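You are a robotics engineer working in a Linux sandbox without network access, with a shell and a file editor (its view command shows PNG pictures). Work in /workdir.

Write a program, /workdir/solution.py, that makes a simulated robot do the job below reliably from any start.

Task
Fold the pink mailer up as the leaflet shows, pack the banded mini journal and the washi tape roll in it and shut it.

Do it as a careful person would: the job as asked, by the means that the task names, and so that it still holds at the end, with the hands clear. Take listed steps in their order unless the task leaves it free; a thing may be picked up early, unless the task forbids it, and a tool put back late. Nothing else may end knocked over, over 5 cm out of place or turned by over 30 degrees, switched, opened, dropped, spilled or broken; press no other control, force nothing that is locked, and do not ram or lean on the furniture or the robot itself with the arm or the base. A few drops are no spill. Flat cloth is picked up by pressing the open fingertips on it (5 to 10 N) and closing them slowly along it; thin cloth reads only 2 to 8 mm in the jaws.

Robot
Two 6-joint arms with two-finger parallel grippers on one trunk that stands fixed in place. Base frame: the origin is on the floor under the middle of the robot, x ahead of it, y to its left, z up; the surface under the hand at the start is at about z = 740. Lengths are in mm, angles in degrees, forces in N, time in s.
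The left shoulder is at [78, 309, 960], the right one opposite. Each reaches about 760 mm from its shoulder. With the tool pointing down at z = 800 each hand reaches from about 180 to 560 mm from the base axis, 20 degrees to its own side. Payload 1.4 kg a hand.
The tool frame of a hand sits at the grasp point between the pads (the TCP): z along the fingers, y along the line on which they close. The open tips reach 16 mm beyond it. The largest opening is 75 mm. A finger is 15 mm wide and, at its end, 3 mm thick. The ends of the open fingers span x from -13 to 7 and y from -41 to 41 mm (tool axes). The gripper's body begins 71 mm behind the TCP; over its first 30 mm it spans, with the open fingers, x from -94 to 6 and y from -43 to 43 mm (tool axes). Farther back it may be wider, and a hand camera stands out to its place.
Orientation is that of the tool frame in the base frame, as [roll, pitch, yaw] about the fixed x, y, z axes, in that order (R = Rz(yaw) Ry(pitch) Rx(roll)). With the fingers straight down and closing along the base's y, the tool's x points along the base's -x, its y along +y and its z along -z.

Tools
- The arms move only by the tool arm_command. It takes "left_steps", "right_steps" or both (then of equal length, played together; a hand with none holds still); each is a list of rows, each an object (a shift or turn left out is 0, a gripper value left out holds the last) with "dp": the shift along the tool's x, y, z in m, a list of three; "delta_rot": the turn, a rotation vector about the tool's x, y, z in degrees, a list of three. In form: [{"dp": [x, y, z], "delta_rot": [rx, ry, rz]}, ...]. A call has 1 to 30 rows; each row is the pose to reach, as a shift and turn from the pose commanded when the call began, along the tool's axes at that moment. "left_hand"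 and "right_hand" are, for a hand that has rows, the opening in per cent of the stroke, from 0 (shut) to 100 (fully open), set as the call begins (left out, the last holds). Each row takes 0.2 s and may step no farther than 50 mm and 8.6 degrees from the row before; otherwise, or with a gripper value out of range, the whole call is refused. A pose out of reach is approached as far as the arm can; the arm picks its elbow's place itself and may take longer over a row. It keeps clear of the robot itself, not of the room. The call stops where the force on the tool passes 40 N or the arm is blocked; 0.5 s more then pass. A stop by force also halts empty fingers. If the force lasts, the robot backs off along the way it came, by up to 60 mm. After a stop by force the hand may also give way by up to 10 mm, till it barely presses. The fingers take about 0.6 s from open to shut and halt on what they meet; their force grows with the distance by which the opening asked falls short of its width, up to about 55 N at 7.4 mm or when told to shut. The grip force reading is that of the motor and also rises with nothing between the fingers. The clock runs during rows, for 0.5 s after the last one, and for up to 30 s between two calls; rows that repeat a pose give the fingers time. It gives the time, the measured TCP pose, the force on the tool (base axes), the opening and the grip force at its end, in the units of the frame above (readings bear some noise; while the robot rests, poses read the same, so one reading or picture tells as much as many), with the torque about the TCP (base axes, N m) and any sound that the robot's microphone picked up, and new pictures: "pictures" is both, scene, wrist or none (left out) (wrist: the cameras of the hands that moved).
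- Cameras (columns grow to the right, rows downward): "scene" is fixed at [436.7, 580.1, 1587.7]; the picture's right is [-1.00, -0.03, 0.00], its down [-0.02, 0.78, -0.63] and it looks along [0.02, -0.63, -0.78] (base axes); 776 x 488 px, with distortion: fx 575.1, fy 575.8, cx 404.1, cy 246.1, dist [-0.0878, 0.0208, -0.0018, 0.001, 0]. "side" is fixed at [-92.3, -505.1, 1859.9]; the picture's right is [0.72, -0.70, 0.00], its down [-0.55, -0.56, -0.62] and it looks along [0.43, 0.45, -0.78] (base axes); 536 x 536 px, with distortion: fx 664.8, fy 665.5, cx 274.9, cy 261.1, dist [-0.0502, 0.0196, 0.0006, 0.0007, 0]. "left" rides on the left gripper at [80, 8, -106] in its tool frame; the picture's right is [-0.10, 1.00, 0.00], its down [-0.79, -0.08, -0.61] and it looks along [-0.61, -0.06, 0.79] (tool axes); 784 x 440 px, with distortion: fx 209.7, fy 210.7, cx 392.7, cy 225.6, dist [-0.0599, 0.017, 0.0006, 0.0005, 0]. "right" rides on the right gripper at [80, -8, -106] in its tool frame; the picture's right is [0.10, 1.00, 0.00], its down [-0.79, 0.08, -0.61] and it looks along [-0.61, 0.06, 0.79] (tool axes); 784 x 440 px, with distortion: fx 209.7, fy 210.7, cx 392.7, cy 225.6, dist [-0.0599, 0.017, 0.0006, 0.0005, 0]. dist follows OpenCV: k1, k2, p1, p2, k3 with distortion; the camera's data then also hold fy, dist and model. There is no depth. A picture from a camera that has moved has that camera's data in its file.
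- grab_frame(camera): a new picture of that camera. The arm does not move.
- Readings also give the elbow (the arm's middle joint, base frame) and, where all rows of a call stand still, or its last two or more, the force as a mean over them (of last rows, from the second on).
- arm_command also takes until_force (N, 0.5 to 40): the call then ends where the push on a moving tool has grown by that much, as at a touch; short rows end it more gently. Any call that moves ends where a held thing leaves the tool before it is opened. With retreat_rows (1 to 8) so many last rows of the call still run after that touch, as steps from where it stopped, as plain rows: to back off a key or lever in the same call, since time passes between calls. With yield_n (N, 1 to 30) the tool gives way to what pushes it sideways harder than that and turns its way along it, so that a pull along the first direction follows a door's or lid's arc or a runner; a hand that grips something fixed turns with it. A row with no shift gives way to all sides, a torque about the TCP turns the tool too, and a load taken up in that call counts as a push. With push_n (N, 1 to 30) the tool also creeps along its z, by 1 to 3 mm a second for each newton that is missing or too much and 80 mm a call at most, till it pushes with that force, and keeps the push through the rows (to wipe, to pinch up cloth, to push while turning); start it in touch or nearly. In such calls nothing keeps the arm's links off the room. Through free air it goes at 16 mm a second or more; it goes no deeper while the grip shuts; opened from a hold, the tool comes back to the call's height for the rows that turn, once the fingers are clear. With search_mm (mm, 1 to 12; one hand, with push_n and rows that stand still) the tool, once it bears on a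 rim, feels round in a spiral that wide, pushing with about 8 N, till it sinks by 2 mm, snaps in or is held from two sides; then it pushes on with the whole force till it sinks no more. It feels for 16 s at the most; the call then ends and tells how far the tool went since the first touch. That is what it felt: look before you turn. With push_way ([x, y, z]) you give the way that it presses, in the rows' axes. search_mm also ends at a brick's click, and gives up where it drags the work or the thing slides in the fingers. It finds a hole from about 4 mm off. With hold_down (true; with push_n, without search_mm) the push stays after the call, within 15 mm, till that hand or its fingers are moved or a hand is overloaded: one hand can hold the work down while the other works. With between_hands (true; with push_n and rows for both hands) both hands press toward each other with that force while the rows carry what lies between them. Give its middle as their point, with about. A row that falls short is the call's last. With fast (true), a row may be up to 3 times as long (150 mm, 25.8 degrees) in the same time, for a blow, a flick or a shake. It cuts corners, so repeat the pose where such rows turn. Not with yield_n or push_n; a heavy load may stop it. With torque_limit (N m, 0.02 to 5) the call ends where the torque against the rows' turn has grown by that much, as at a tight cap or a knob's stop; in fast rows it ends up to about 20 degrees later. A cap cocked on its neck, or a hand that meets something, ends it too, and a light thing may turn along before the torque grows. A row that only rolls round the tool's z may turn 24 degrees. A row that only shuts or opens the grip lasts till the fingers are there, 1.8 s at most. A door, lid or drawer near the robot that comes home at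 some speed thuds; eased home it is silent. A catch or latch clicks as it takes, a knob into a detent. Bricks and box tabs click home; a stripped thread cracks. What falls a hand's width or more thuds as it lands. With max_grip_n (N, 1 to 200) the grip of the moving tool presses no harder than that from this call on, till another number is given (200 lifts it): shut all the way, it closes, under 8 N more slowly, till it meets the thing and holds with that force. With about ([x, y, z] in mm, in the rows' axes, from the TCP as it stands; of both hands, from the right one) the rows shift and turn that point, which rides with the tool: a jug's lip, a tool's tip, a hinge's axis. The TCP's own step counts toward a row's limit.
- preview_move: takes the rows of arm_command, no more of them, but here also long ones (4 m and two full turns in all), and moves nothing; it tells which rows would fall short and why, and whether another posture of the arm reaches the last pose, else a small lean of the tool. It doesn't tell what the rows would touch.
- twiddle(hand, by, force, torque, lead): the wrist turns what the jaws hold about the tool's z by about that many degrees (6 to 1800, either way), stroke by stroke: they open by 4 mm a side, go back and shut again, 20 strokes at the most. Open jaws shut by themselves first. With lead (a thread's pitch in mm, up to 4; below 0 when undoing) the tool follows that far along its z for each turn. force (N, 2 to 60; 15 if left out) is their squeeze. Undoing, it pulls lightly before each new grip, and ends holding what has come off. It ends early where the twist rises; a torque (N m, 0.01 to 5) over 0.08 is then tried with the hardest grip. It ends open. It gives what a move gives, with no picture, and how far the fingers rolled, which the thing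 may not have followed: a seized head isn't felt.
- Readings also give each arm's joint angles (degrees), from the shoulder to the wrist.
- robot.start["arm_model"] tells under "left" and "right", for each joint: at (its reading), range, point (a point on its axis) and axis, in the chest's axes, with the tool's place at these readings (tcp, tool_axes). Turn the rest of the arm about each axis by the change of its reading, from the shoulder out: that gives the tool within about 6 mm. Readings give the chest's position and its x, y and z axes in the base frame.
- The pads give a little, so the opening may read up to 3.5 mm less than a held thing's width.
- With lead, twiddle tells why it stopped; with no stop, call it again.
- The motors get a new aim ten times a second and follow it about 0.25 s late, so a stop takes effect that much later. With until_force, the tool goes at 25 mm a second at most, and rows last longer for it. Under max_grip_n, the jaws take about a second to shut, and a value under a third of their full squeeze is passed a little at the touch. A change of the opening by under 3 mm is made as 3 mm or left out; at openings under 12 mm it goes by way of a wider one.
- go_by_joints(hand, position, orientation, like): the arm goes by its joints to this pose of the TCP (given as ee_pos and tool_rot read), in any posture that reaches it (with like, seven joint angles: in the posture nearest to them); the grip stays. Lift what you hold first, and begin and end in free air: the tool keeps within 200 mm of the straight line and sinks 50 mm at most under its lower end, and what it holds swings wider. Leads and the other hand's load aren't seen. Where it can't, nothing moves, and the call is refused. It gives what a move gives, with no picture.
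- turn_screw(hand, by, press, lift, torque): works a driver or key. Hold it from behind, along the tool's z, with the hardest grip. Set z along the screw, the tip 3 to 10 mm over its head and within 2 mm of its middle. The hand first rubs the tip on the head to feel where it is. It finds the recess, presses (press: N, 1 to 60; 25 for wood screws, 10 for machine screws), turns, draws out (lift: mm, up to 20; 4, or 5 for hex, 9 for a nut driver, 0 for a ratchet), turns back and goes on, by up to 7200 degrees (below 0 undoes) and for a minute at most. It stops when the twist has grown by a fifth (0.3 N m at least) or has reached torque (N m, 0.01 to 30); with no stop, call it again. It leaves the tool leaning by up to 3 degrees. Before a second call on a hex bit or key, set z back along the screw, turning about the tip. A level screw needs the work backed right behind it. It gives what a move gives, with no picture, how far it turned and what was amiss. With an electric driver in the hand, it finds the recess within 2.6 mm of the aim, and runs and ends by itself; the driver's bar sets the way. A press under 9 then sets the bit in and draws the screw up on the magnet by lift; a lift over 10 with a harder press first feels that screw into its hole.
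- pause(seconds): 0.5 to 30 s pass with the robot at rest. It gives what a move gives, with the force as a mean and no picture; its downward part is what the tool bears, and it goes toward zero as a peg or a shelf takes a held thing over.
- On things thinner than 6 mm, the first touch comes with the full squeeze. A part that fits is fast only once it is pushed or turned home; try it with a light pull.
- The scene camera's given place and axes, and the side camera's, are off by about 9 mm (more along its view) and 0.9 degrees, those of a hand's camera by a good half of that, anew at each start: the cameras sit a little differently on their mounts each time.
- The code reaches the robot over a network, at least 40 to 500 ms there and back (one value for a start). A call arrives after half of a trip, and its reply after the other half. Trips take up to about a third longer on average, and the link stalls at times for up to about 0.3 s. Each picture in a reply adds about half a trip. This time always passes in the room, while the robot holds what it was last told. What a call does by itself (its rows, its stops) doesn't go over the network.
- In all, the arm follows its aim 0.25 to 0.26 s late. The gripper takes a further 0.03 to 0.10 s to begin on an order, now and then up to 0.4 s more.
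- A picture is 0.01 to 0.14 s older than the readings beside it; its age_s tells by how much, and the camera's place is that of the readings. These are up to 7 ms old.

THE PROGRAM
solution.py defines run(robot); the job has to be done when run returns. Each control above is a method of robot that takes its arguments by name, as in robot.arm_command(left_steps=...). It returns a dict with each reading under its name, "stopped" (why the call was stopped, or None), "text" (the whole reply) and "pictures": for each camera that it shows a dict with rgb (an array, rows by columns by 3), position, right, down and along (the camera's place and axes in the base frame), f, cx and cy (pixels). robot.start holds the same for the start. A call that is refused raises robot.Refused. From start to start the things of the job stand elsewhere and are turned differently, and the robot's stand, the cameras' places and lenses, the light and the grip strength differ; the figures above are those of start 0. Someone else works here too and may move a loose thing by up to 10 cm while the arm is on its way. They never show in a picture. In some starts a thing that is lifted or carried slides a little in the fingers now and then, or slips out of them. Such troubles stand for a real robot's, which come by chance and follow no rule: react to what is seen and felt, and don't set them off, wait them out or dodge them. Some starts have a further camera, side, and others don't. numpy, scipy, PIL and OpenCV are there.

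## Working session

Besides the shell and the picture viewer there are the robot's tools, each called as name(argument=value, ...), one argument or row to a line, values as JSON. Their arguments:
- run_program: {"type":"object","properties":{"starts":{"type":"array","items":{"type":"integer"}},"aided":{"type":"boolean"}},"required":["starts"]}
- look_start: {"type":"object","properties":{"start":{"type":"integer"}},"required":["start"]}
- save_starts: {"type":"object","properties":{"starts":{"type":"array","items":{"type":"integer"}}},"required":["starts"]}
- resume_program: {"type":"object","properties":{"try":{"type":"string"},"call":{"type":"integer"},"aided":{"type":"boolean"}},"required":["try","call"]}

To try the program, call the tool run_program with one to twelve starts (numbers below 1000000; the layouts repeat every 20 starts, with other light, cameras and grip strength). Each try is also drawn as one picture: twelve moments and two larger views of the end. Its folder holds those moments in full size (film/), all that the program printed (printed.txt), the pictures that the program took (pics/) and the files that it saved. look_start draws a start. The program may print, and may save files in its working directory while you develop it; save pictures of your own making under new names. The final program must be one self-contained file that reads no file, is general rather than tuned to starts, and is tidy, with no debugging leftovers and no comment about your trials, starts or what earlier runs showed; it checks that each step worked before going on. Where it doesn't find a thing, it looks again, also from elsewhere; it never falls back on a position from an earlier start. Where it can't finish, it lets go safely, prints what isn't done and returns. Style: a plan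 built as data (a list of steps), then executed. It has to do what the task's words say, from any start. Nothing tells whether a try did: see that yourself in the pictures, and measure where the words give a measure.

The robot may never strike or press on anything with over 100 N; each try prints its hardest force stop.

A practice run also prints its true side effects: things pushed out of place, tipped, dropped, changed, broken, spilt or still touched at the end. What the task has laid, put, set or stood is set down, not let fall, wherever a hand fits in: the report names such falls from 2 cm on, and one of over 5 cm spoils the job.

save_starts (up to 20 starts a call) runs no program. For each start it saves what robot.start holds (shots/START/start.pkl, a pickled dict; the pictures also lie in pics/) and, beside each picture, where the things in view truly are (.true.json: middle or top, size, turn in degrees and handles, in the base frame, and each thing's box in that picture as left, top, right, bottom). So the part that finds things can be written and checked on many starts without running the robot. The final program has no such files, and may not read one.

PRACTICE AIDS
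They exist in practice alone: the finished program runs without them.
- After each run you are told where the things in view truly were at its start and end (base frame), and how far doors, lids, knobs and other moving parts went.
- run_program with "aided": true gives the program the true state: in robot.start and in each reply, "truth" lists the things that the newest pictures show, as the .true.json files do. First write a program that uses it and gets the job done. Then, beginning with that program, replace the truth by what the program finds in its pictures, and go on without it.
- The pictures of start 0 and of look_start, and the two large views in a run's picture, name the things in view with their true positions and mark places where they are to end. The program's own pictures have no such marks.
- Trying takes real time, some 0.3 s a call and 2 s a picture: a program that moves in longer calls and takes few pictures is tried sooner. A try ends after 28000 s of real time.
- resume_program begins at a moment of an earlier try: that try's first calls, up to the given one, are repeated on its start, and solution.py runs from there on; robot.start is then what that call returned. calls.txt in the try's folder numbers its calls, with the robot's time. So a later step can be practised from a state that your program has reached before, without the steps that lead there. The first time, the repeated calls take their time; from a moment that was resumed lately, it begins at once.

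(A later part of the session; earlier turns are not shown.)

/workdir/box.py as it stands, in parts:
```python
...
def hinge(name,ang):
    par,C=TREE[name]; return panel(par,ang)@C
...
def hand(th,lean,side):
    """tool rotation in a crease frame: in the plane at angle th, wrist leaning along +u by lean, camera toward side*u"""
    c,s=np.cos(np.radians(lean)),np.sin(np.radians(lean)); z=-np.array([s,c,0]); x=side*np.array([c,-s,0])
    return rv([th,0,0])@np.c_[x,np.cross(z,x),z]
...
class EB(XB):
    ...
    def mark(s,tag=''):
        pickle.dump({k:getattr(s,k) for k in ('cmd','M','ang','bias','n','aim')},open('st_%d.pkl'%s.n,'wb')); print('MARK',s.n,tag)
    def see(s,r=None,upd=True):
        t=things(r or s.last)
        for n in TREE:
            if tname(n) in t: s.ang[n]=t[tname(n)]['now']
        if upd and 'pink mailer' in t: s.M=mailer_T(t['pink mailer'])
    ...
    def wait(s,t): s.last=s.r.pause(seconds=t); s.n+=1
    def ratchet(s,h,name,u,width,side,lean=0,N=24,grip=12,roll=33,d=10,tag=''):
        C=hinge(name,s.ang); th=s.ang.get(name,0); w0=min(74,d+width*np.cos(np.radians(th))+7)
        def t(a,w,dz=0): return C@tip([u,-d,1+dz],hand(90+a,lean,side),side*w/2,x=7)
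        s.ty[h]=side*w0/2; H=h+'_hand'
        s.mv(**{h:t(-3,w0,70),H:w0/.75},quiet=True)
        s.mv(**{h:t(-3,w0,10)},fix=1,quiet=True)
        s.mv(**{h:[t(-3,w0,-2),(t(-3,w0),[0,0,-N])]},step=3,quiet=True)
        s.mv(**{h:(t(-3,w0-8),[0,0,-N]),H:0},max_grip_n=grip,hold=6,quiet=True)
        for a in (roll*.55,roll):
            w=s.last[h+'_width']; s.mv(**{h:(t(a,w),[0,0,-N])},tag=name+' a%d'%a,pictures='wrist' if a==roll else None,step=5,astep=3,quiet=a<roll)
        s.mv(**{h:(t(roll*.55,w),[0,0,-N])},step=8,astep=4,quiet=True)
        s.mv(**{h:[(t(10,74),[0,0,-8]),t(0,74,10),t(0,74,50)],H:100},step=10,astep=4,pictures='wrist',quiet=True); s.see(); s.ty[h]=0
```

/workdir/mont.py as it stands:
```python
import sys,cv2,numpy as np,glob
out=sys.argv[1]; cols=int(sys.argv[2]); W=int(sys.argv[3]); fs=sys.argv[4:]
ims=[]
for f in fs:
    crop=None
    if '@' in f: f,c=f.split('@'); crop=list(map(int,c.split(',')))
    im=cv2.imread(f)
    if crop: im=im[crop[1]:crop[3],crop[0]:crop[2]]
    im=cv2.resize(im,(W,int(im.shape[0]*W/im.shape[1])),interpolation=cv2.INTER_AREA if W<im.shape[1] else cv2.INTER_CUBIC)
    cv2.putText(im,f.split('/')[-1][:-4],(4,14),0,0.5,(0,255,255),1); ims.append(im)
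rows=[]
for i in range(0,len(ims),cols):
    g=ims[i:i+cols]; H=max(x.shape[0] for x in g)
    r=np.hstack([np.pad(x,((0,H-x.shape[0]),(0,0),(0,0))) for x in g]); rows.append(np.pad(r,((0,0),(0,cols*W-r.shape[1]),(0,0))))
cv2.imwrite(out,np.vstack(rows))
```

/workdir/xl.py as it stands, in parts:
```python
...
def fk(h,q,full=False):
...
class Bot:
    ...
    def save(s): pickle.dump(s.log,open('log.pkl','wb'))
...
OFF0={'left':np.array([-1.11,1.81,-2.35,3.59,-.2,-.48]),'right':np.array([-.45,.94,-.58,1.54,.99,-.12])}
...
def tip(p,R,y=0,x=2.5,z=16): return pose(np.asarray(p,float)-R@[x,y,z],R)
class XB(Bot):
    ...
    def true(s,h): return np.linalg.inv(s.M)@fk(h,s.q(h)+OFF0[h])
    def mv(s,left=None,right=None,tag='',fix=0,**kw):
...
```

resume_program(
  try="018_start0",
  call=6,
  aided=true,
)

```text
start 0: the program ran to its end; ended at 85 s after 40 calls; force stops 0; side effects: none; picture: runs/022_start0/film.png
truly, at the start (base frame, mm): pink mailer middle [390.0, 70.0, 741.0], turned -108.0 degrees; banded mini journal middle [508.0, -229.0, 752.0], turned -5.0 degrees; pink mailer inside top [394.0, 69.0, 743.0], turned -108.0 degrees; washi tape roll middle [495.0, -323.0, 752.0], turned 171.0 degrees; order board middle [503.0, -269.0, 742.0], turned -9.0 degrees; pink mailer right inner wall middle [333.0, -102.0, 741.0], turned to -0.0 degrees (shut 90.0, open 0.0); pink mailer right wall top middle [343.0, -72.0, 741.0], turned to -0.0 degrees (shut 90.0, open 0.0); pink mailer right back ear middle [431.0, -57.0, 741.0], turned to 0.0 degrees (shut 90.0, open 0.0); pink mailer right outer wall middle [353.0, -42.0, 741.0], turned to -0.0 degrees (shut 90.0, open 0.0); pink mailer right lid wing middle [511.0, -73.0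, 741.0], turned to 0.0 degrees (shut 90.0, open 0.0); pink mailer right front ear middle [281.0, -7.0, 741.0], turned to -0.0 degrees (shut 90.0, open 0.0); pink mailer left front ear middle [349.0, 197.0, 741.0], turned to -0.0 degrees (shut 90.0, open 0.0); pink mailer back wall middle [467.0, 45.0, 741.0], turned to -0.0 degrees (shut 90.0, open 0.0); pink mailer left inner wall middle [447.0, 242.0, 741.0], turned to -0.0 degrees (shut 90.0, open 0.0); pink mailer lid middle [542.0, 20.0, 741.0], turned to -0.0 degrees (shut 90.0, open 0.0); pink mailer left wall top middle [437.0, 212.0, 741.0], turned to -0.0 degrees (shut 90.0, open 0.0)
truly, at the end (base frame, mm): pink mailer middle [309.0, 159.0, 742.0], turned -98.0 degrees; banded mini journal middle [508.0, -229.0, 752.0], turned -5.0 degrees; pink mailer inside top [313.0, 159.0, 743.0], turned -98.0 degrees; washi tape roll middle [495.0, -323.0, 752.0], turned 171.0 degrees; pink mailer left back ear middle [402.0, 254.0, 742.0], turned to 0.3 degrees (shut 90.0, open 0.0); pink mailer left lid wing middle [481.0, 234.0, 742.0], turned to 0.0 degrees (shut 90.0, open 0.0); pink mailer left outer wall middle [326.0, 276.0, 742.0], turned to -0.0 degrees (shut 90.0, open 0.0); pink mailer back wall middle [389.0, 148.0, 742.0], turned to 0.0 degrees (shut 90.0, open 0.0); pink mailer left wall top middle [330.0, 308.0, 742.0], turned to 0.1 degrees (shut 90.0, open 0.0); pink mailer left inner wall middle [335.0, 339.0, 742.0], turned to 0.1 degrees (shut 90.0, open 0.0); pink mailer lid middle [467.0, 137.0, 742.0], turned to -0.0 degrees (shut 90.0, open 0.0); pink mailer left front ear middle [246.0, 277.0, 742.0], turned to 0.1 degrees (shut 90.0, open 0.0); pink mailer tuck flap middle [541.0,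 126.0, 742.0], turned to -0.0 degrees (shut 90.0, open 0.0); pink mailer front wall middle [230.0, 171.0, 742.0], turned to 0.1 degrees (shut 90.0, open 0.0); pink mailer right back ear middle [372.0, 42.0, 742.0], turned to 0.1 degrees (shut 90.0, open 0.0); pink mailer right lid wing middle [453.0, 40.0, 742.0], turned to 0.2 degrees (shut 90.0, open 0.0)
truly, parts that move: pink mailer right inner wall turns from 90 (shut) to 0 (open) degrees: -0 at the start, -0 to -0 on the way, -0 at the end; pink mailer right wall top turns from 90 (shut) to 0 (open) degrees: -0 at the start, -0 to -0 on the way, -0 at the end; pink mailer right back ear turns from 90 (shut) to 0 (open) degrees: 0 at the start, 0 to 0.1 on the way, 0.1 at the end; pink mailer right outer wall turns from 90 (shut) to 0 (open) degrees: -0 at the start, -0 to -0 on the way, 0 at the end; pink mailer right lid wing turns from 90 (shut) to 0 (open) degrees: 0 at the start, 0 to 0.3 on the way, 0.2 at the end; pink mailer right front ear turns from 90 (shut) to 0 (open) degrees: -0 at the start, -0 to -0 on the way, 0 at the end; pink mailer left front ear turns from 90 (shut) to 0 (open) degrees: -0 at the start, -0 to 0.1 on the way, 0.1 at the end; pink mailer back wall turns from 90 (shut) to 0 (open) degrees: -0 at the start, -0 to 0.2 on the way, 0 at the end
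      box [0. 0.] yaw -0 z 742 tilt 0
[61.2, 61.2, 61.2, 61.2]
      box [ 0.2 -1. ] yaw -0 z 741 tilt 0
      box [-0.  0.] yaw -0 z 742 tilt 0
[54.8, 54.5, 54.5, 54.5]
      box [ 0.2 -1. ] yaw 1 z 742 tilt 0
      box [-0.  0.] yaw 0 z 742 tilt 0
[56.0, 52.5, 52.5, 52.5]
      box [ 3.  -4.5] yaw 2 z 742 tilt 0
      box [-0.  0.] yaw -0 z 742 tilt 0
[61.2, 61.2, 61.2, 61.2]
      box [ 3.6 -3.4] yaw 2 z 742 tilt 0
```

```bash
cd /workdir; f=($(ls runs/022_start0/pics/*left.png)); c=@310,130,480,260; python3 mont.py v/m.png 4 340 ${f[1]}$c ${f[4]}$c ${f[7]}$c ${f[10]}$c ${f[2]}$c ${f[5]}$c ${f[8]}$c ${f[11]}$c
```

```text
(no output)
```

View /workdir/v/m.png

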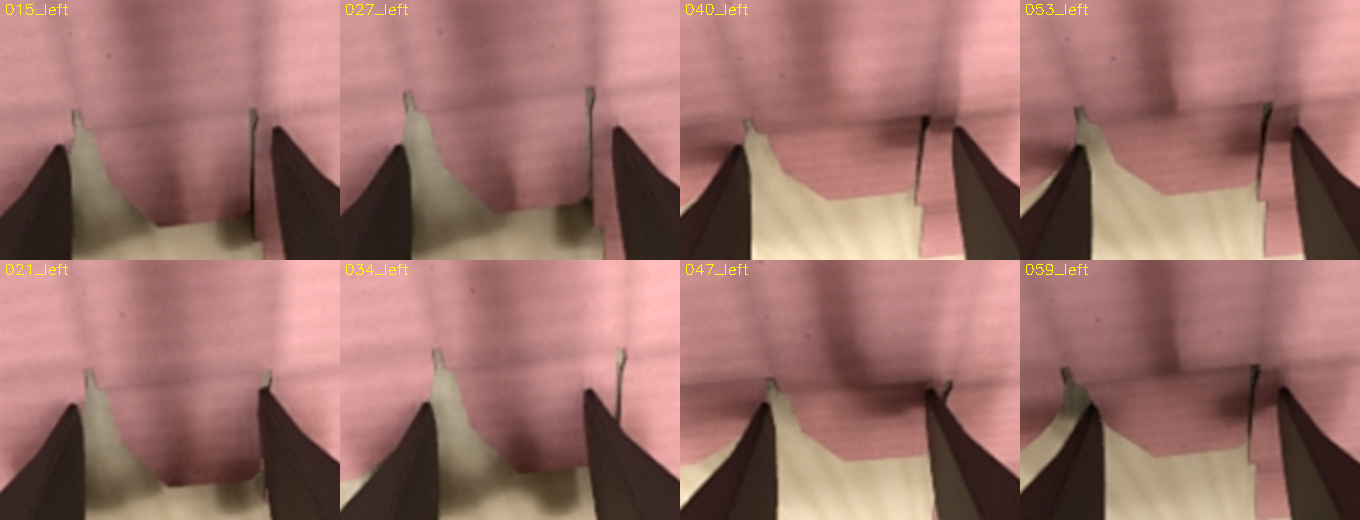

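```bash
cd /workdir; cat > t3.py <<'E'
from xl import *
import sys
for run in sys.argv[1:]:
  L=pickle.load(open('runs/%s/log.pkl'%run,'rb'))
  for i,(tag,cmd,r) in enumerate(L):
    if 'left_torque' not in r: continue
    F=np.array(r['left_contact_force']); Tq=np.array(r['left_torque'])*1000
    T=fk('left',np.delete(r['left_joint angles'],2)+OFF0['left']); R=T[:3,:3]
    if F[2]>8:
        Mt=Tq-np.cross(R@[7,0,16],F); ax=np.cross(R[:,1],[0,0,1])
        print(run,i,'F',R.T@F,'w',r['left_width'],'cop/halfw %.2f'%(Mt@ax/F[2]/max(r['left_width']/2,1)),'roll %.1f'%np.degrees(np.arcsin(-R[2,1])))
E
python3 t3.py 022_start0 013_start0 021_start0| awk 'NR<=20 && (NR%5==1||NR%5==3) || NR>20'
```

```text
022_start0 3 F [ -0.6   5.4 -22. ] w 70.5 cop/halfw -0.91 roll -1.8
022_start0 5 F [ -1.2   1.4 -19.8] w 61.2 cop/halfw 0.68 roll -0.2
022_start0 13 F [ -0.1   6.8 -22.4] w 70.8 cop/halfw -0.93 roll -3.0
022_start0 15 F [  1.    3.9 -21.2] w 54.5 cop/halfw -0.21 roll -0.9
022_start0 23 F [ -8.    6.4 -21.1] w 70.8 cop/halfw -0.89 roll -2.5
022_start0 25 F [ -7.8   1.8 -19.6] w 52.5 cop/halfw 0.16 roll -0.1
022_start0 33 F [ -7.7   6.3 -22.6] w 70.2 cop/halfw -1.01 roll -2.6
022_start0 35 F [ -6.9   1.  -20.9] w 61.2 cop/halfw 1.26 roll -2.0
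013_start0 3 F [ -6.5   4.1 -13.2] w 74.5 cop/halfw -0.98 roll -1.0
013_start0 4 F [ -9.4   3.9 -18.4] w 74.5 cop/halfw -0.25 roll -0.4
013_start0 5 F [ -9.1  -0.8 -19.9] w 68.7 cop/halfw 0.98 roll -0.2
013_start0 6 F [ -6.5  -9.  -18. ] w 66.4 cop/halfw 1.18 roll 20.8
013_start0 7 F [ -4.9 -13.7 -12.9] w 34.5 cop/halfw 0.70 roll 35.3
013_start0 8 F [ -7.1   1.8 -15.8] w 0.0 cop/halfw -12.36 roll 17.1
013_start0 12 F [ -5.5   4.6 -11.8] w 74.2 cop/halfw -1.01 roll -1.0
013_start0 13 F [ -9.    5.5 -16.9] w 74.2 cop/halfw -0.88 roll -0.6
013_start0 14 F [ -8.5  -0.9 -18.5] w 69.0 cop/halfw 0.97 roll 0.0
013_start0 15 F [ -8.2  -8.2 -16.6] w 62.9 cop/halfw 0.87 roll 21.0
013_start0 16 F [ -5.7 -15.6 -12.2] w 52.8 cop/halfw 0.81 roll 38.6
013_start0 17 F [ -9.1  -5.9 -17.8] w 52.8 cop/halfw 0.81 roll 22.9
013_start0 21 F [ -6.3   4.3 -10.3] w 74.2 cop/halfw -0.60 roll -1.0
013_start0 22 F [ -9.4   4.9 -15.5] w 74.2 cop/halfw -0.44 roll -0.6
013_start0 23 F [ -8.4   1.2 -15. ] w 65.0 cop/halfw 0.78 roll -0.3
013_start0 24 F [ -7.4  -9.1 -16.1] w 56.3 cop/halfw 1.14 roll 21.3
013_start0 25 F [ -4.  -15.6 -11.7] w 49.6 cop/halfw 0.77 roll 38.9
013_start0 26 F [ -8.7  -3.4 -17.3] w 49.6 cop/halfw 0.58 roll 23.3
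021_start0 3 F [ -0.1   0.5 -18.5] w 75.1 cop/halfw 0.64 roll -0.3
021_start0 4 F [  0.6   1.1 -16.1] w 53.1 cop/halfw 0.46 roll -0.3
021_start0 9 F [ -0.9   6.1 -21.2] w 72.5 cop/halfw -0.93 roll -2.3
021_start0 10 F [ -0.5   1.7 -14.6] w 48.7 cop/halfw 0.37 roll -0.3
021_start0 15 F [  0.2   4.3 -19.7] w 73.7 cop/halfw -0.84 roll -2.6
021_start0 16 F [ -0.7  -0.8 -17.4] w 41.8 cop/halfw 1.67 roll -2.0
```

```bash
cd /workdir; python3 - <<'E'
s=open('box.py').read()
s=s[:s.index('    def ratchet')]+'''    def cop(s,h):
        F=np.array(s.last[h+'_contact_force']); R=(s.M@s.true(h))[:3,:3]
        Mt=np.array(s.last[h+'_torque'])*1000-np.cross(R@[7,0,16],F)
        return Mt@np.cross(R[:,1],[0,0,1])/max(F[2],5)/max(s.last[h+'_width']/2,1)
    def ratchet(s,h,name,u,width,side,lean=20,N=26,grip=11,roll=33,wait=0):
        C=hinge(name,s.ang); th=s.ang.get(name,0); flat=th<5; H=h+'_hand'
        edge=width*np.cos(np.radians(th)); w0=min(74,edge+18); d=w0-edge-4.5
        def t(a,w,dz=0): return C@tip([u,-d,1+dz],hand(90+a,lean*side,side),side*w/2,x=7)
        s.ty[h]=side*w0/2; a=-1.5 if flat else 2
        s.mv(**{h:t(a,w0,70),H:w0/.75},quiet=True)
        s.mv(**{h:t(a,w0,10+width*np.sin(np.radians(th)))},fix=1,quiet=True)
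        s.mv(**{h:[t(a,w0,-2),(t(a,w0),[0,0,-N])]},step=3,quiet=True)
        if flat:
            for k in range(6):
                c=side*s.cop(h); print('  a %.1f cop %.2f'%(a,c))
                if -0.1<c<0.6: break
                a+=np.clip(0.25-c,-1,1)*0.9; s.mv(**{h:(t(a,w0),[0,0,-N])},quiet=True)
        s.mv(**{h:(t(a,w0-5),[0,0,-N]),H:0},max_grip_n=grip,hold=6,quiet=True); print('  w',s.last[h+'_width'],'cop %.2f'%s.cop(h))
        for a in (roll*.55,roll):
            w=s.last[h+'_width']
            if w<25: break
            s.mv(**{h:(t(a,w),[0,0,-N])},tag=name+' a%d'%a,pictures='wrist' if a==roll else None,step=5,astep=3,quiet=a<roll)
        if wait: s.wait(wait)
        w=s.last[h+'_width']; s.mv(**{h:(t(roll*.5,w),[0,0,-N])},step=8,astep=4,quiet=True)
        s.mv(**{h:[(t(10,74),[0,0,-8]),t(5,74,10),t(5,74,50)],H:100},step=10,astep=4,pictures='wrist',quiet=True); s.see(); s.ty[h]=0
'''
open('box.py','w').write(s)
E
cat > e9.py <<'E'
def run(robot):
    b=EB(robot,('018_start0',6))
    b.ratchet('left','back',-100,55,1,roll=24)
    b.ratchet('left','back',-97,55,1,roll=40)
    b.mark('ratchet')
    b.ratchet('left','back',-97,55,1,roll=42)
    b.mark('ratchet')
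    b.save()
E
cat xl.py box.py e9.py > solution.py
```

```text
(no output)
```

resume_program(
  try="018_start0",
  call=6,
  aided=true,
)

```text
start 0: the program ran to its end; ended at 100 s after 29 calls; force stops 0; side effects: none; picture: runs/023_start0/film.png
truly, at the start (base frame, mm): pink mailer middle [390.0, 70.0, 741.0], turned -108.0 degrees; banded mini journal middle [508.0, -229.0, 752.0], turned -5.0 degrees; pink mailer inside top [394.0, 69.0, 743.0], turned -108.0 degrees; washi tape roll middle [495.0, -323.0, 752.0], turned 171.0 degrees; order board middle [503.0, -269.0, 742.0], turned -9.0 degrees; pink mailer right inner wall middle [333.0, -102.0, 741.0], turned to -0.0 degrees (shut 90.0, open 0.0); pink mailer right wall top middle [343.0, -72.0, 741.0], turned to -0.0 degrees (shut 90.0, open 0.0); pink mailer right back ear middle [431.0, -57.0, 741.0], turned to 0.0 degrees (shut 90.0, open 0.0); pink mailer right outer wall middle [353.0, -42.0, 741.0], turned to -0.0 degrees (shut 90.0, open 0.0); pink mailer right lid wing middle [511.0, -73.0, 741.0], turned to 0.0 degrees (shut 90.0, open 0.0); pink mailer right front ear middle [281.0, -7.0, 741.0], turned to -0.0 degrees (shut 90.0, open 0.0); pink mailer left front ear middle [349.0, 197.0, 741.0], turned to -0.0 degrees (shut 90.0, open 0.0); pink mailer back wall middle [467.0, 45.0, 741.0], turned to -0.0 degrees (shut 90.0, open 0.0); pink mailer left inner wall middle [447.0, 242.0, 741.0], turned to -0.0 degrees (shut 90.0, open 0.0); pink mailer lid middle [542.0, 20.0, 741.0], turned to -0.0 degrees (shut 90.0, open 0.0); pink mailer left wall top middle [437.0, 212.0, 741.0], turned to -0.0 degrees (shut 90.0, open 0.0)
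truly, at the end (base frame, mm): pink mailer middle [288.0, 167.0, 742.0], turned -104.0 degrees; banded mini journal middle [508.0, -229.0, 752.0], turned -5.0 degrees; pink mailer inside top [292.0, 166.0, 743.0], turned -104.0 degrees; washi tape roll middle [495.0, -323.0, 752.0], turned 171.0 degrees; pink mailer left back ear middle [390.0, 253.0, 748.0], turned to 1.0 degrees (shut 90.0, open 0.0); pink mailer left lid wing middle [464.0, 225.0, 765.0], turned to 0.8 degrees (shut 90.0, open 0.0); pink mailer left outer wall middle [316.0, 281.0, 742.0], turned to 0.0 degrees (shut 90.0, open 0.0); pink mailer back wall middle [366.0, 148.0, 748.0], turned to 13.5 degrees (shut 90.0, open 0.0); pink mailer left wall top middle [324.0, 313.0, 742.0], turned to 0.6 degrees (shut 90.0, open 0.0); pink mailer lid middle [440.0, 130.0, 765.0], turned to -2.0 degrees (shut 90.0, open 0.0); pink mailer left inner wall middle [331.0, 343.0, 742.0], turned to 0.1 degrees (shut 90.0, open 0.0); pink mailer left front ear middle [237.0, 291.0, 742.0], turned to 1.0 degrees (shut 90.0, open 0.0); pink mailer tuck flap middle [512.0, 112.0, 780.0], turned to -0.0 degrees (shut 90.0, open 0.0); pink mailer front wall middle [210.0, 187.0, 742.0], turned to 0.9 degrees (shut 90.0, open 0.0); pink mailer right back ear middle [338.0, 44.0, 748.0], turned to 0.1 degrees (shut 90.0, open 0.0); pink mailer right lid wing middle [417.0, 34.0, 765.0], turned to 0.2 degrees (shut 90.0, open 0.0)
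truly, parts that move: pink mailer right inner wall turns from 90 (shut) to 0 (open) degrees: -0 at the start, -0 to -0 on the way, -0 at the end; pink mailer right wall top turns from 90 (shut) to 0 (open) degrees: -0 at the start, -0 to -0 on the way, -0 at the end; pink mailer right back ear turns from 90 (shut) to 0 (open) degrees: 0 at the start, 0 to 0.1 on the way, 0.1 at the end; pink mailer right outer wall turns from 90 (shut) to 0 (open) degrees: -0 at the start, -0 to -0 on the way, 0 at the end; pink mailer right lid wing turns from 90 (shut) to 0 (open) degrees: 0 at the start, 0 to 0.3 on the way, 0.2 at the end; pink mailer right front ear turns from 90 (shut) to 0 (open) degrees: -0 at the start, -0 to -0 on the way, 0 at the end; pink mailer left front ear turns from 90 (shut) to 0 (open) degrees: -0 at the start, -0 to 1.2 on the way, 1 at the end; pink mailer back wall turns from 90 (shut) to 0 (open) degrees: -0 at the start, -0 to 45.3 on the way, 13.5 at the end
  a -1.5 cop 1.25
  a -2.4 cop -0.18
  a -2.0 cop 0.01
  w 65.0 cop 1.02
15 back a24 l err [ 1.1 -3.4 -4.8] F [ 0.7  2.2 20.6] w 61.5  
      bw=27 lbe=13 box [-0.4  1.9] yaw -0 z 742 tilt 0
      bw=6 l=-1 box [ 1.4 -1.7] yaw 1 z 742 tilt 0
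  w 66.1 cop 1.27
24 back a40 l err [ -0.2 -10.8 -12.9] F [-1.4  0.8  1.7] w 0.0 stopped in row 12 (left hand): the arm was blocked (hand on something outside); the commanded pose is now the measured one 
      bw=9 box [ 0.5 -7.1] yaw 0 z 742 tilt 0
      bw=8 box [  5.1 -14.3] yaw 4 z 749 tilt 8
MARK 26 ratchet
  w 69.0 cop 1.28
33 back a42 l err [ 2.9 -5.5 -0.1] F [-0.8  0.4  1.6] w 51.0 stopped in row 12 (left hand): the arm was blocked; the commanded pose is now the measured one 
      bw=45 fw=1 lbe=2 lfe=1 box [ -0.7 -16.3] yaw 0 z 742 tilt 0
      bw=13 lbe=1 lfe=1 l=-2 box [ -3.9 -15.7] yaw -6 z 742 tilt 0
MARK 35 ratchet
```

```bash
cd /workdir
python3 - <<'E'
s=open('box.py').read()
s=s[:s.index('    def ratchet')]+'''    def ratchet(s,h,name,u,width,side,lean=20,N=24,grip=10,roll=33,wait=0,push=0):
        C=hinge(name,s.ang); th=s.ang.get(name,0); H=h+'_hand'
        edge=width*np.cos(np.radians(th)); w0=min(74,edge+18); d=w0-edge-4.5
        def t(a,w,dz=0): return C@tip([u,-d+push*max(0,a-20)/30,1+dz],hand(90+a,lean*side,side),side*w/2,x=7)
        def F(a): return [0,0,-np.clip(N+2-0.45*a,8,N)]
        s.ty[h]=side*w0/2; a=-2
        s.mv(**{h:t(a,w0,70),H:w0/.75},quiet=True)
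        s.mv(**{h:t(a,w0,10+width*np.sin(np.radians(th)))},fix=1,quiet=True)
        s.mv(**{h:[t(a,w0,-2),(t(a,w0),F(0))]},step=3,quiet=True)
        for k in range(6):
            c=side*s.cop(h); print('  a %.1f cop %.2f'%(a,c),end='')
            if -0.1<c<(0.6 if th<5 else 2): break
            a+=np.clip(0.25-c,-1,1)*0.8; s.mv(**{h:(t(a,w0),F(0))},quiet=True)
        s.mv(**{h:(t(a,w0-5),F(0)),H:0},max_grip_n=grip,hold=6,quiet=True); print('  w',s.last[h+'_width'],'cop %.2f'%s.cop(h))
        for A in np.linspace(0,roll,2+int(roll>35)+1)[1:]:
            if s.last[h+'_width']<25: break
            w=s.last[h+'_width']
            s.mv(**{h:[(t(x,w),F(x)) for x in np.linspace(a,A,4)[1:]]},tag=name+' a%d'%A,pictures='wrist',step=6,astep=3); a=A
        if wait: s.wait(wait)
        s.mv(**{h:[t(a,w,0),t(a*.7,74,6),t(a*.5,74,50)],H:100},step=10,astep=4,pictures='wrist',quiet=True); s.see(); s.ty[h]=0
'''
open('box.py','w').write(s)
E
cat > e9.py <<'E'
def run(robot):
    b=EB(robot,('018_start0',6))
    b.ratchet('left','back',-100,55,1,roll=36)
    b.mark('ratchet')
    b.ratchet('left','back',-97,55,1,roll=54,push=30)
    b.mark('ratchet')
    b.save()
E
cat xl.py box.py e9.py > solution.py
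```

```text
(no output)
```

resume_program(
  try="018_start0",
  call=6,
  aided=true,
)

```text
start 0: the program ran to its end; ended at 63 s after 19 calls; force stops 0; side effects: none; picture: runs/024_start0/film.png
truly, at the start (base frame, mm): pink mailer middle [390.0, 70.0, 741.0], turned -108.0 degrees; banded mini journal middle [508.0, -229.0, 752.0], turned -5.0 degrees; pink mailer inside top [394.0, 69.0, 743.0], turned -108.0 degrees; washi tape roll middle [495.0, -323.0, 752.0], turned 171.0 degrees; order board middle [503.0, -269.0, 742.0], turned -9.0 degrees; pink mailer right inner wall middle [333.0, -102.0, 741.0], turned to -0.0 degrees (shut 90.0, open 0.0); pink mailer right wall top middle [343.0, -72.0, 741.0], turned to -0.0 degrees (shut 90.0, open 0.0); pink mailer right back ear middle [431.0, -57.0, 741.0], turned to 0.0 degrees (shut 90.0, open 0.0); pink mailer right outer wall middle [353.0, -42.0, 741.0], turned to -0.0 degrees (shut 90.0, open 0.0); pink mailer right lid wing middle [511.0, -73.0, 741.0], turned to 0.0 degrees (shut 90.0, open 0.0); pink mailer right front ear middle [281.0, -7.0, 741.0], turned to -0.0 degrees (shut 90.0, open 0.0); pink mailer left front ear middle [349.0, 197.0, 741.0], turned to -0.0 degrees (shut 90.0, open 0.0); pink mailer back wall middle [467.0, 45.0, 741.0], turned to -0.0 degrees (shut 90.0, open 0.0); pink mailer left inner wall middle [447.0, 242.0, 741.0], turned to -0.0 degrees (shut 90.0, open 0.0); pink mailer lid middle [542.0, 20.0, 741.0], turned to -0.0 degrees (shut 90.0, open 0.0); pink mailer left wall top middle [437.0, 212.0, 741.0], turned to -0.0 degrees (shut 90.0, open 0.0)
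truly, at the end (base frame, mm): pink mailer middle [325.0, 164.0, 742.0], turned -105.0 degrees; banded mini journal middle [508.0, -229.0, 752.0], turned -5.0 degrees; pink mailer inside top [329.0, 163.0, 743.0], turned -105.0 degrees; washi tape roll middle [495.0, -323.0, 752.0], turned 171.0 degrees; pink mailer left back ear middle [429.0, 248.0, 743.0], turned to 0.2 degrees (shut 90.0, open 0.0); pink mailer left outer wall middle [355.0, 277.0, 742.0], turned to -0.0 degrees (shut 90.0, open 0.0); pink mailer left wall top middle [363.0, 309.0, 742.0], turned to 0.2 degrees (shut 90.0, open 0.0); pink mailer back wall middle [404.0, 143.0, 743.0], turned to 2.7 degrees (shut 90.0, open 0.0); pink mailer left inner wall middle [371.0, 339.0, 742.0], turned to 0.1 degrees (shut 90.0, open 0.0); pink mailer left lid wing middle [505.0, 218.0, 746.0], turned to 0.1 degrees (shut 90.0, open 0.0); pink mailer left front ear middle [276.0, 288.0, 742.0], turned to 0.5 degrees (shut 90.0, open 0.0); pink mailer lid middle [480.0, 124.0, 746.0], turned to -0.5 degrees (shut 90.0, open 0.0); pink mailer front wall middle [248.0, 184.0, 742.0], turned to 0.2 degrees (shut 90.0, open 0.0); pink mailer tuck flap middle [552.0, 105.0, 749.0], turned to 0.0 degrees (shut 90.0, open 0.0); pink mailer right back ear middle [375.0, 40.0, 743.0], turned to 0.1 degrees (shut 90.0, open 0.0); pink mailer right lid wing middle [455.0, 29.0, 746.0], turned to 0.2 degrees (shut 90.0, open 0.0)
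truly, parts that move: pink mailer right inner wall turns from 90 (shut) to 0 (open) degrees: -0 at the start, -0 to -0 on the way, -0 at the end; pink mailer right wall top turns from 90 (shut) to 0 (open) degrees: -0 at the start, -0 to -0 on the way, -0 at the end; pink mailer right back ear turns from 90 (shut) to 0 (open) degrees: 0 at the start, 0 to 0.1 on the way, 0.1 at the end; pink mailer right outer wall turns from 90 (shut) to 0 (open) degrees: -0 at the start, -0 to -0 on the way, 0 at the end; pink mailer right lid wing turns from 90 (shut) to 0 (open) degrees: 0 at the start, 0 to 0.3 on the way, 0.2 at the end; pink mailer right front ear turns from 90 (shut) to 0 (open) degrees: -0 at the start, -0 to -0 on the way, 0 at the end; pink mailer left front ear turns from 90 (shut) to 0 (open) degrees: -0 at the start, -0 to 0.5 on the way, 0.5 at the end; pink mailer back wall turns from 90 (shut) to 0 (open) degrees: -0 at the start, -0 to 2.7 on the way, 2.7 at the end
  a -2.0 cop -0.21  a -1.6 cop 0.51  w 65.0 cop 1.35
13 back a12 l err [ 0.4 -4.6 -3.9] F [-0.3 -1.3 16.4] w 46.7  
      box [0. 0.] yaw -0 z 742 tilt 0
14 back a24 l err [  0.8 -11.2  -7.8] F [-0.7  4.5  4.9] w 3.5  
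      box [0.3 3.1] yaw -1 z 741 tilt 0
      box [ 0.7 -2.9] yaw -0 z 742 tilt 0
MARK 15 ratchet
  a -2.0 cop 1.08  a -2.7 cop -0.36  a -2.2 cop 0.28  w 66.7 cop 1.35
23 back a18 l err [ 1.8 -6.3 -4.2] F [-0.4  0.3 17.4] w 50.5  
      bw=2 box [-0.7  2.9] yaw -0 z 742 tilt 0
24 back a36 l err [  1.  -27.6 -12.6] F [ 0.8 -1.6  4. ] w 0.0  
      bw=2 box [-0.8  8. ] yaw -2 z 741 tilt 0
      bw=2 box [-1.8  7.8] yaw -2 z 742 tilt 0
MARK 25 ratchet
```

```bash
cd /workdir; ls; wc -l *.py
```

```text
D2.pkl
a2.py
a2b.py
a3.py
box.py
common.py
e1.py
e2.py
e3.py
e4.py
e5.py
e6.py
e7.py
e8.py
e9.py
explib.py
feas.py
geo.py
kin.py
lay.py
lib0.py
mont.py
pics
prof.py
rect.py
runs
shots
solution.py
start0
t1.py
t2.py
t3.py
v
vis0.py
xl.py
   17 a2.py
   28 a2b.py
    7 a3.py
   60 box.py
   15 common.py
   13 e1.py
   15 e2.py
   13 e3.py
   17 e4.py
   19 e5.py
   21 e6.py
   26 e7.py
   11 e8.py
    7 e9.py
   91 explib.py
   43 feas.py
   16 geo.py
   17 kin.py
   13 lay.py
   35 lib0.py
   15 mont.py
   19 prof.py
   31 rect.py
  239 solution.py
    9 t1.py
    8 t2.py
   11 t3.py
   46 vis0.py
  172 xl.py
 1034 total
```

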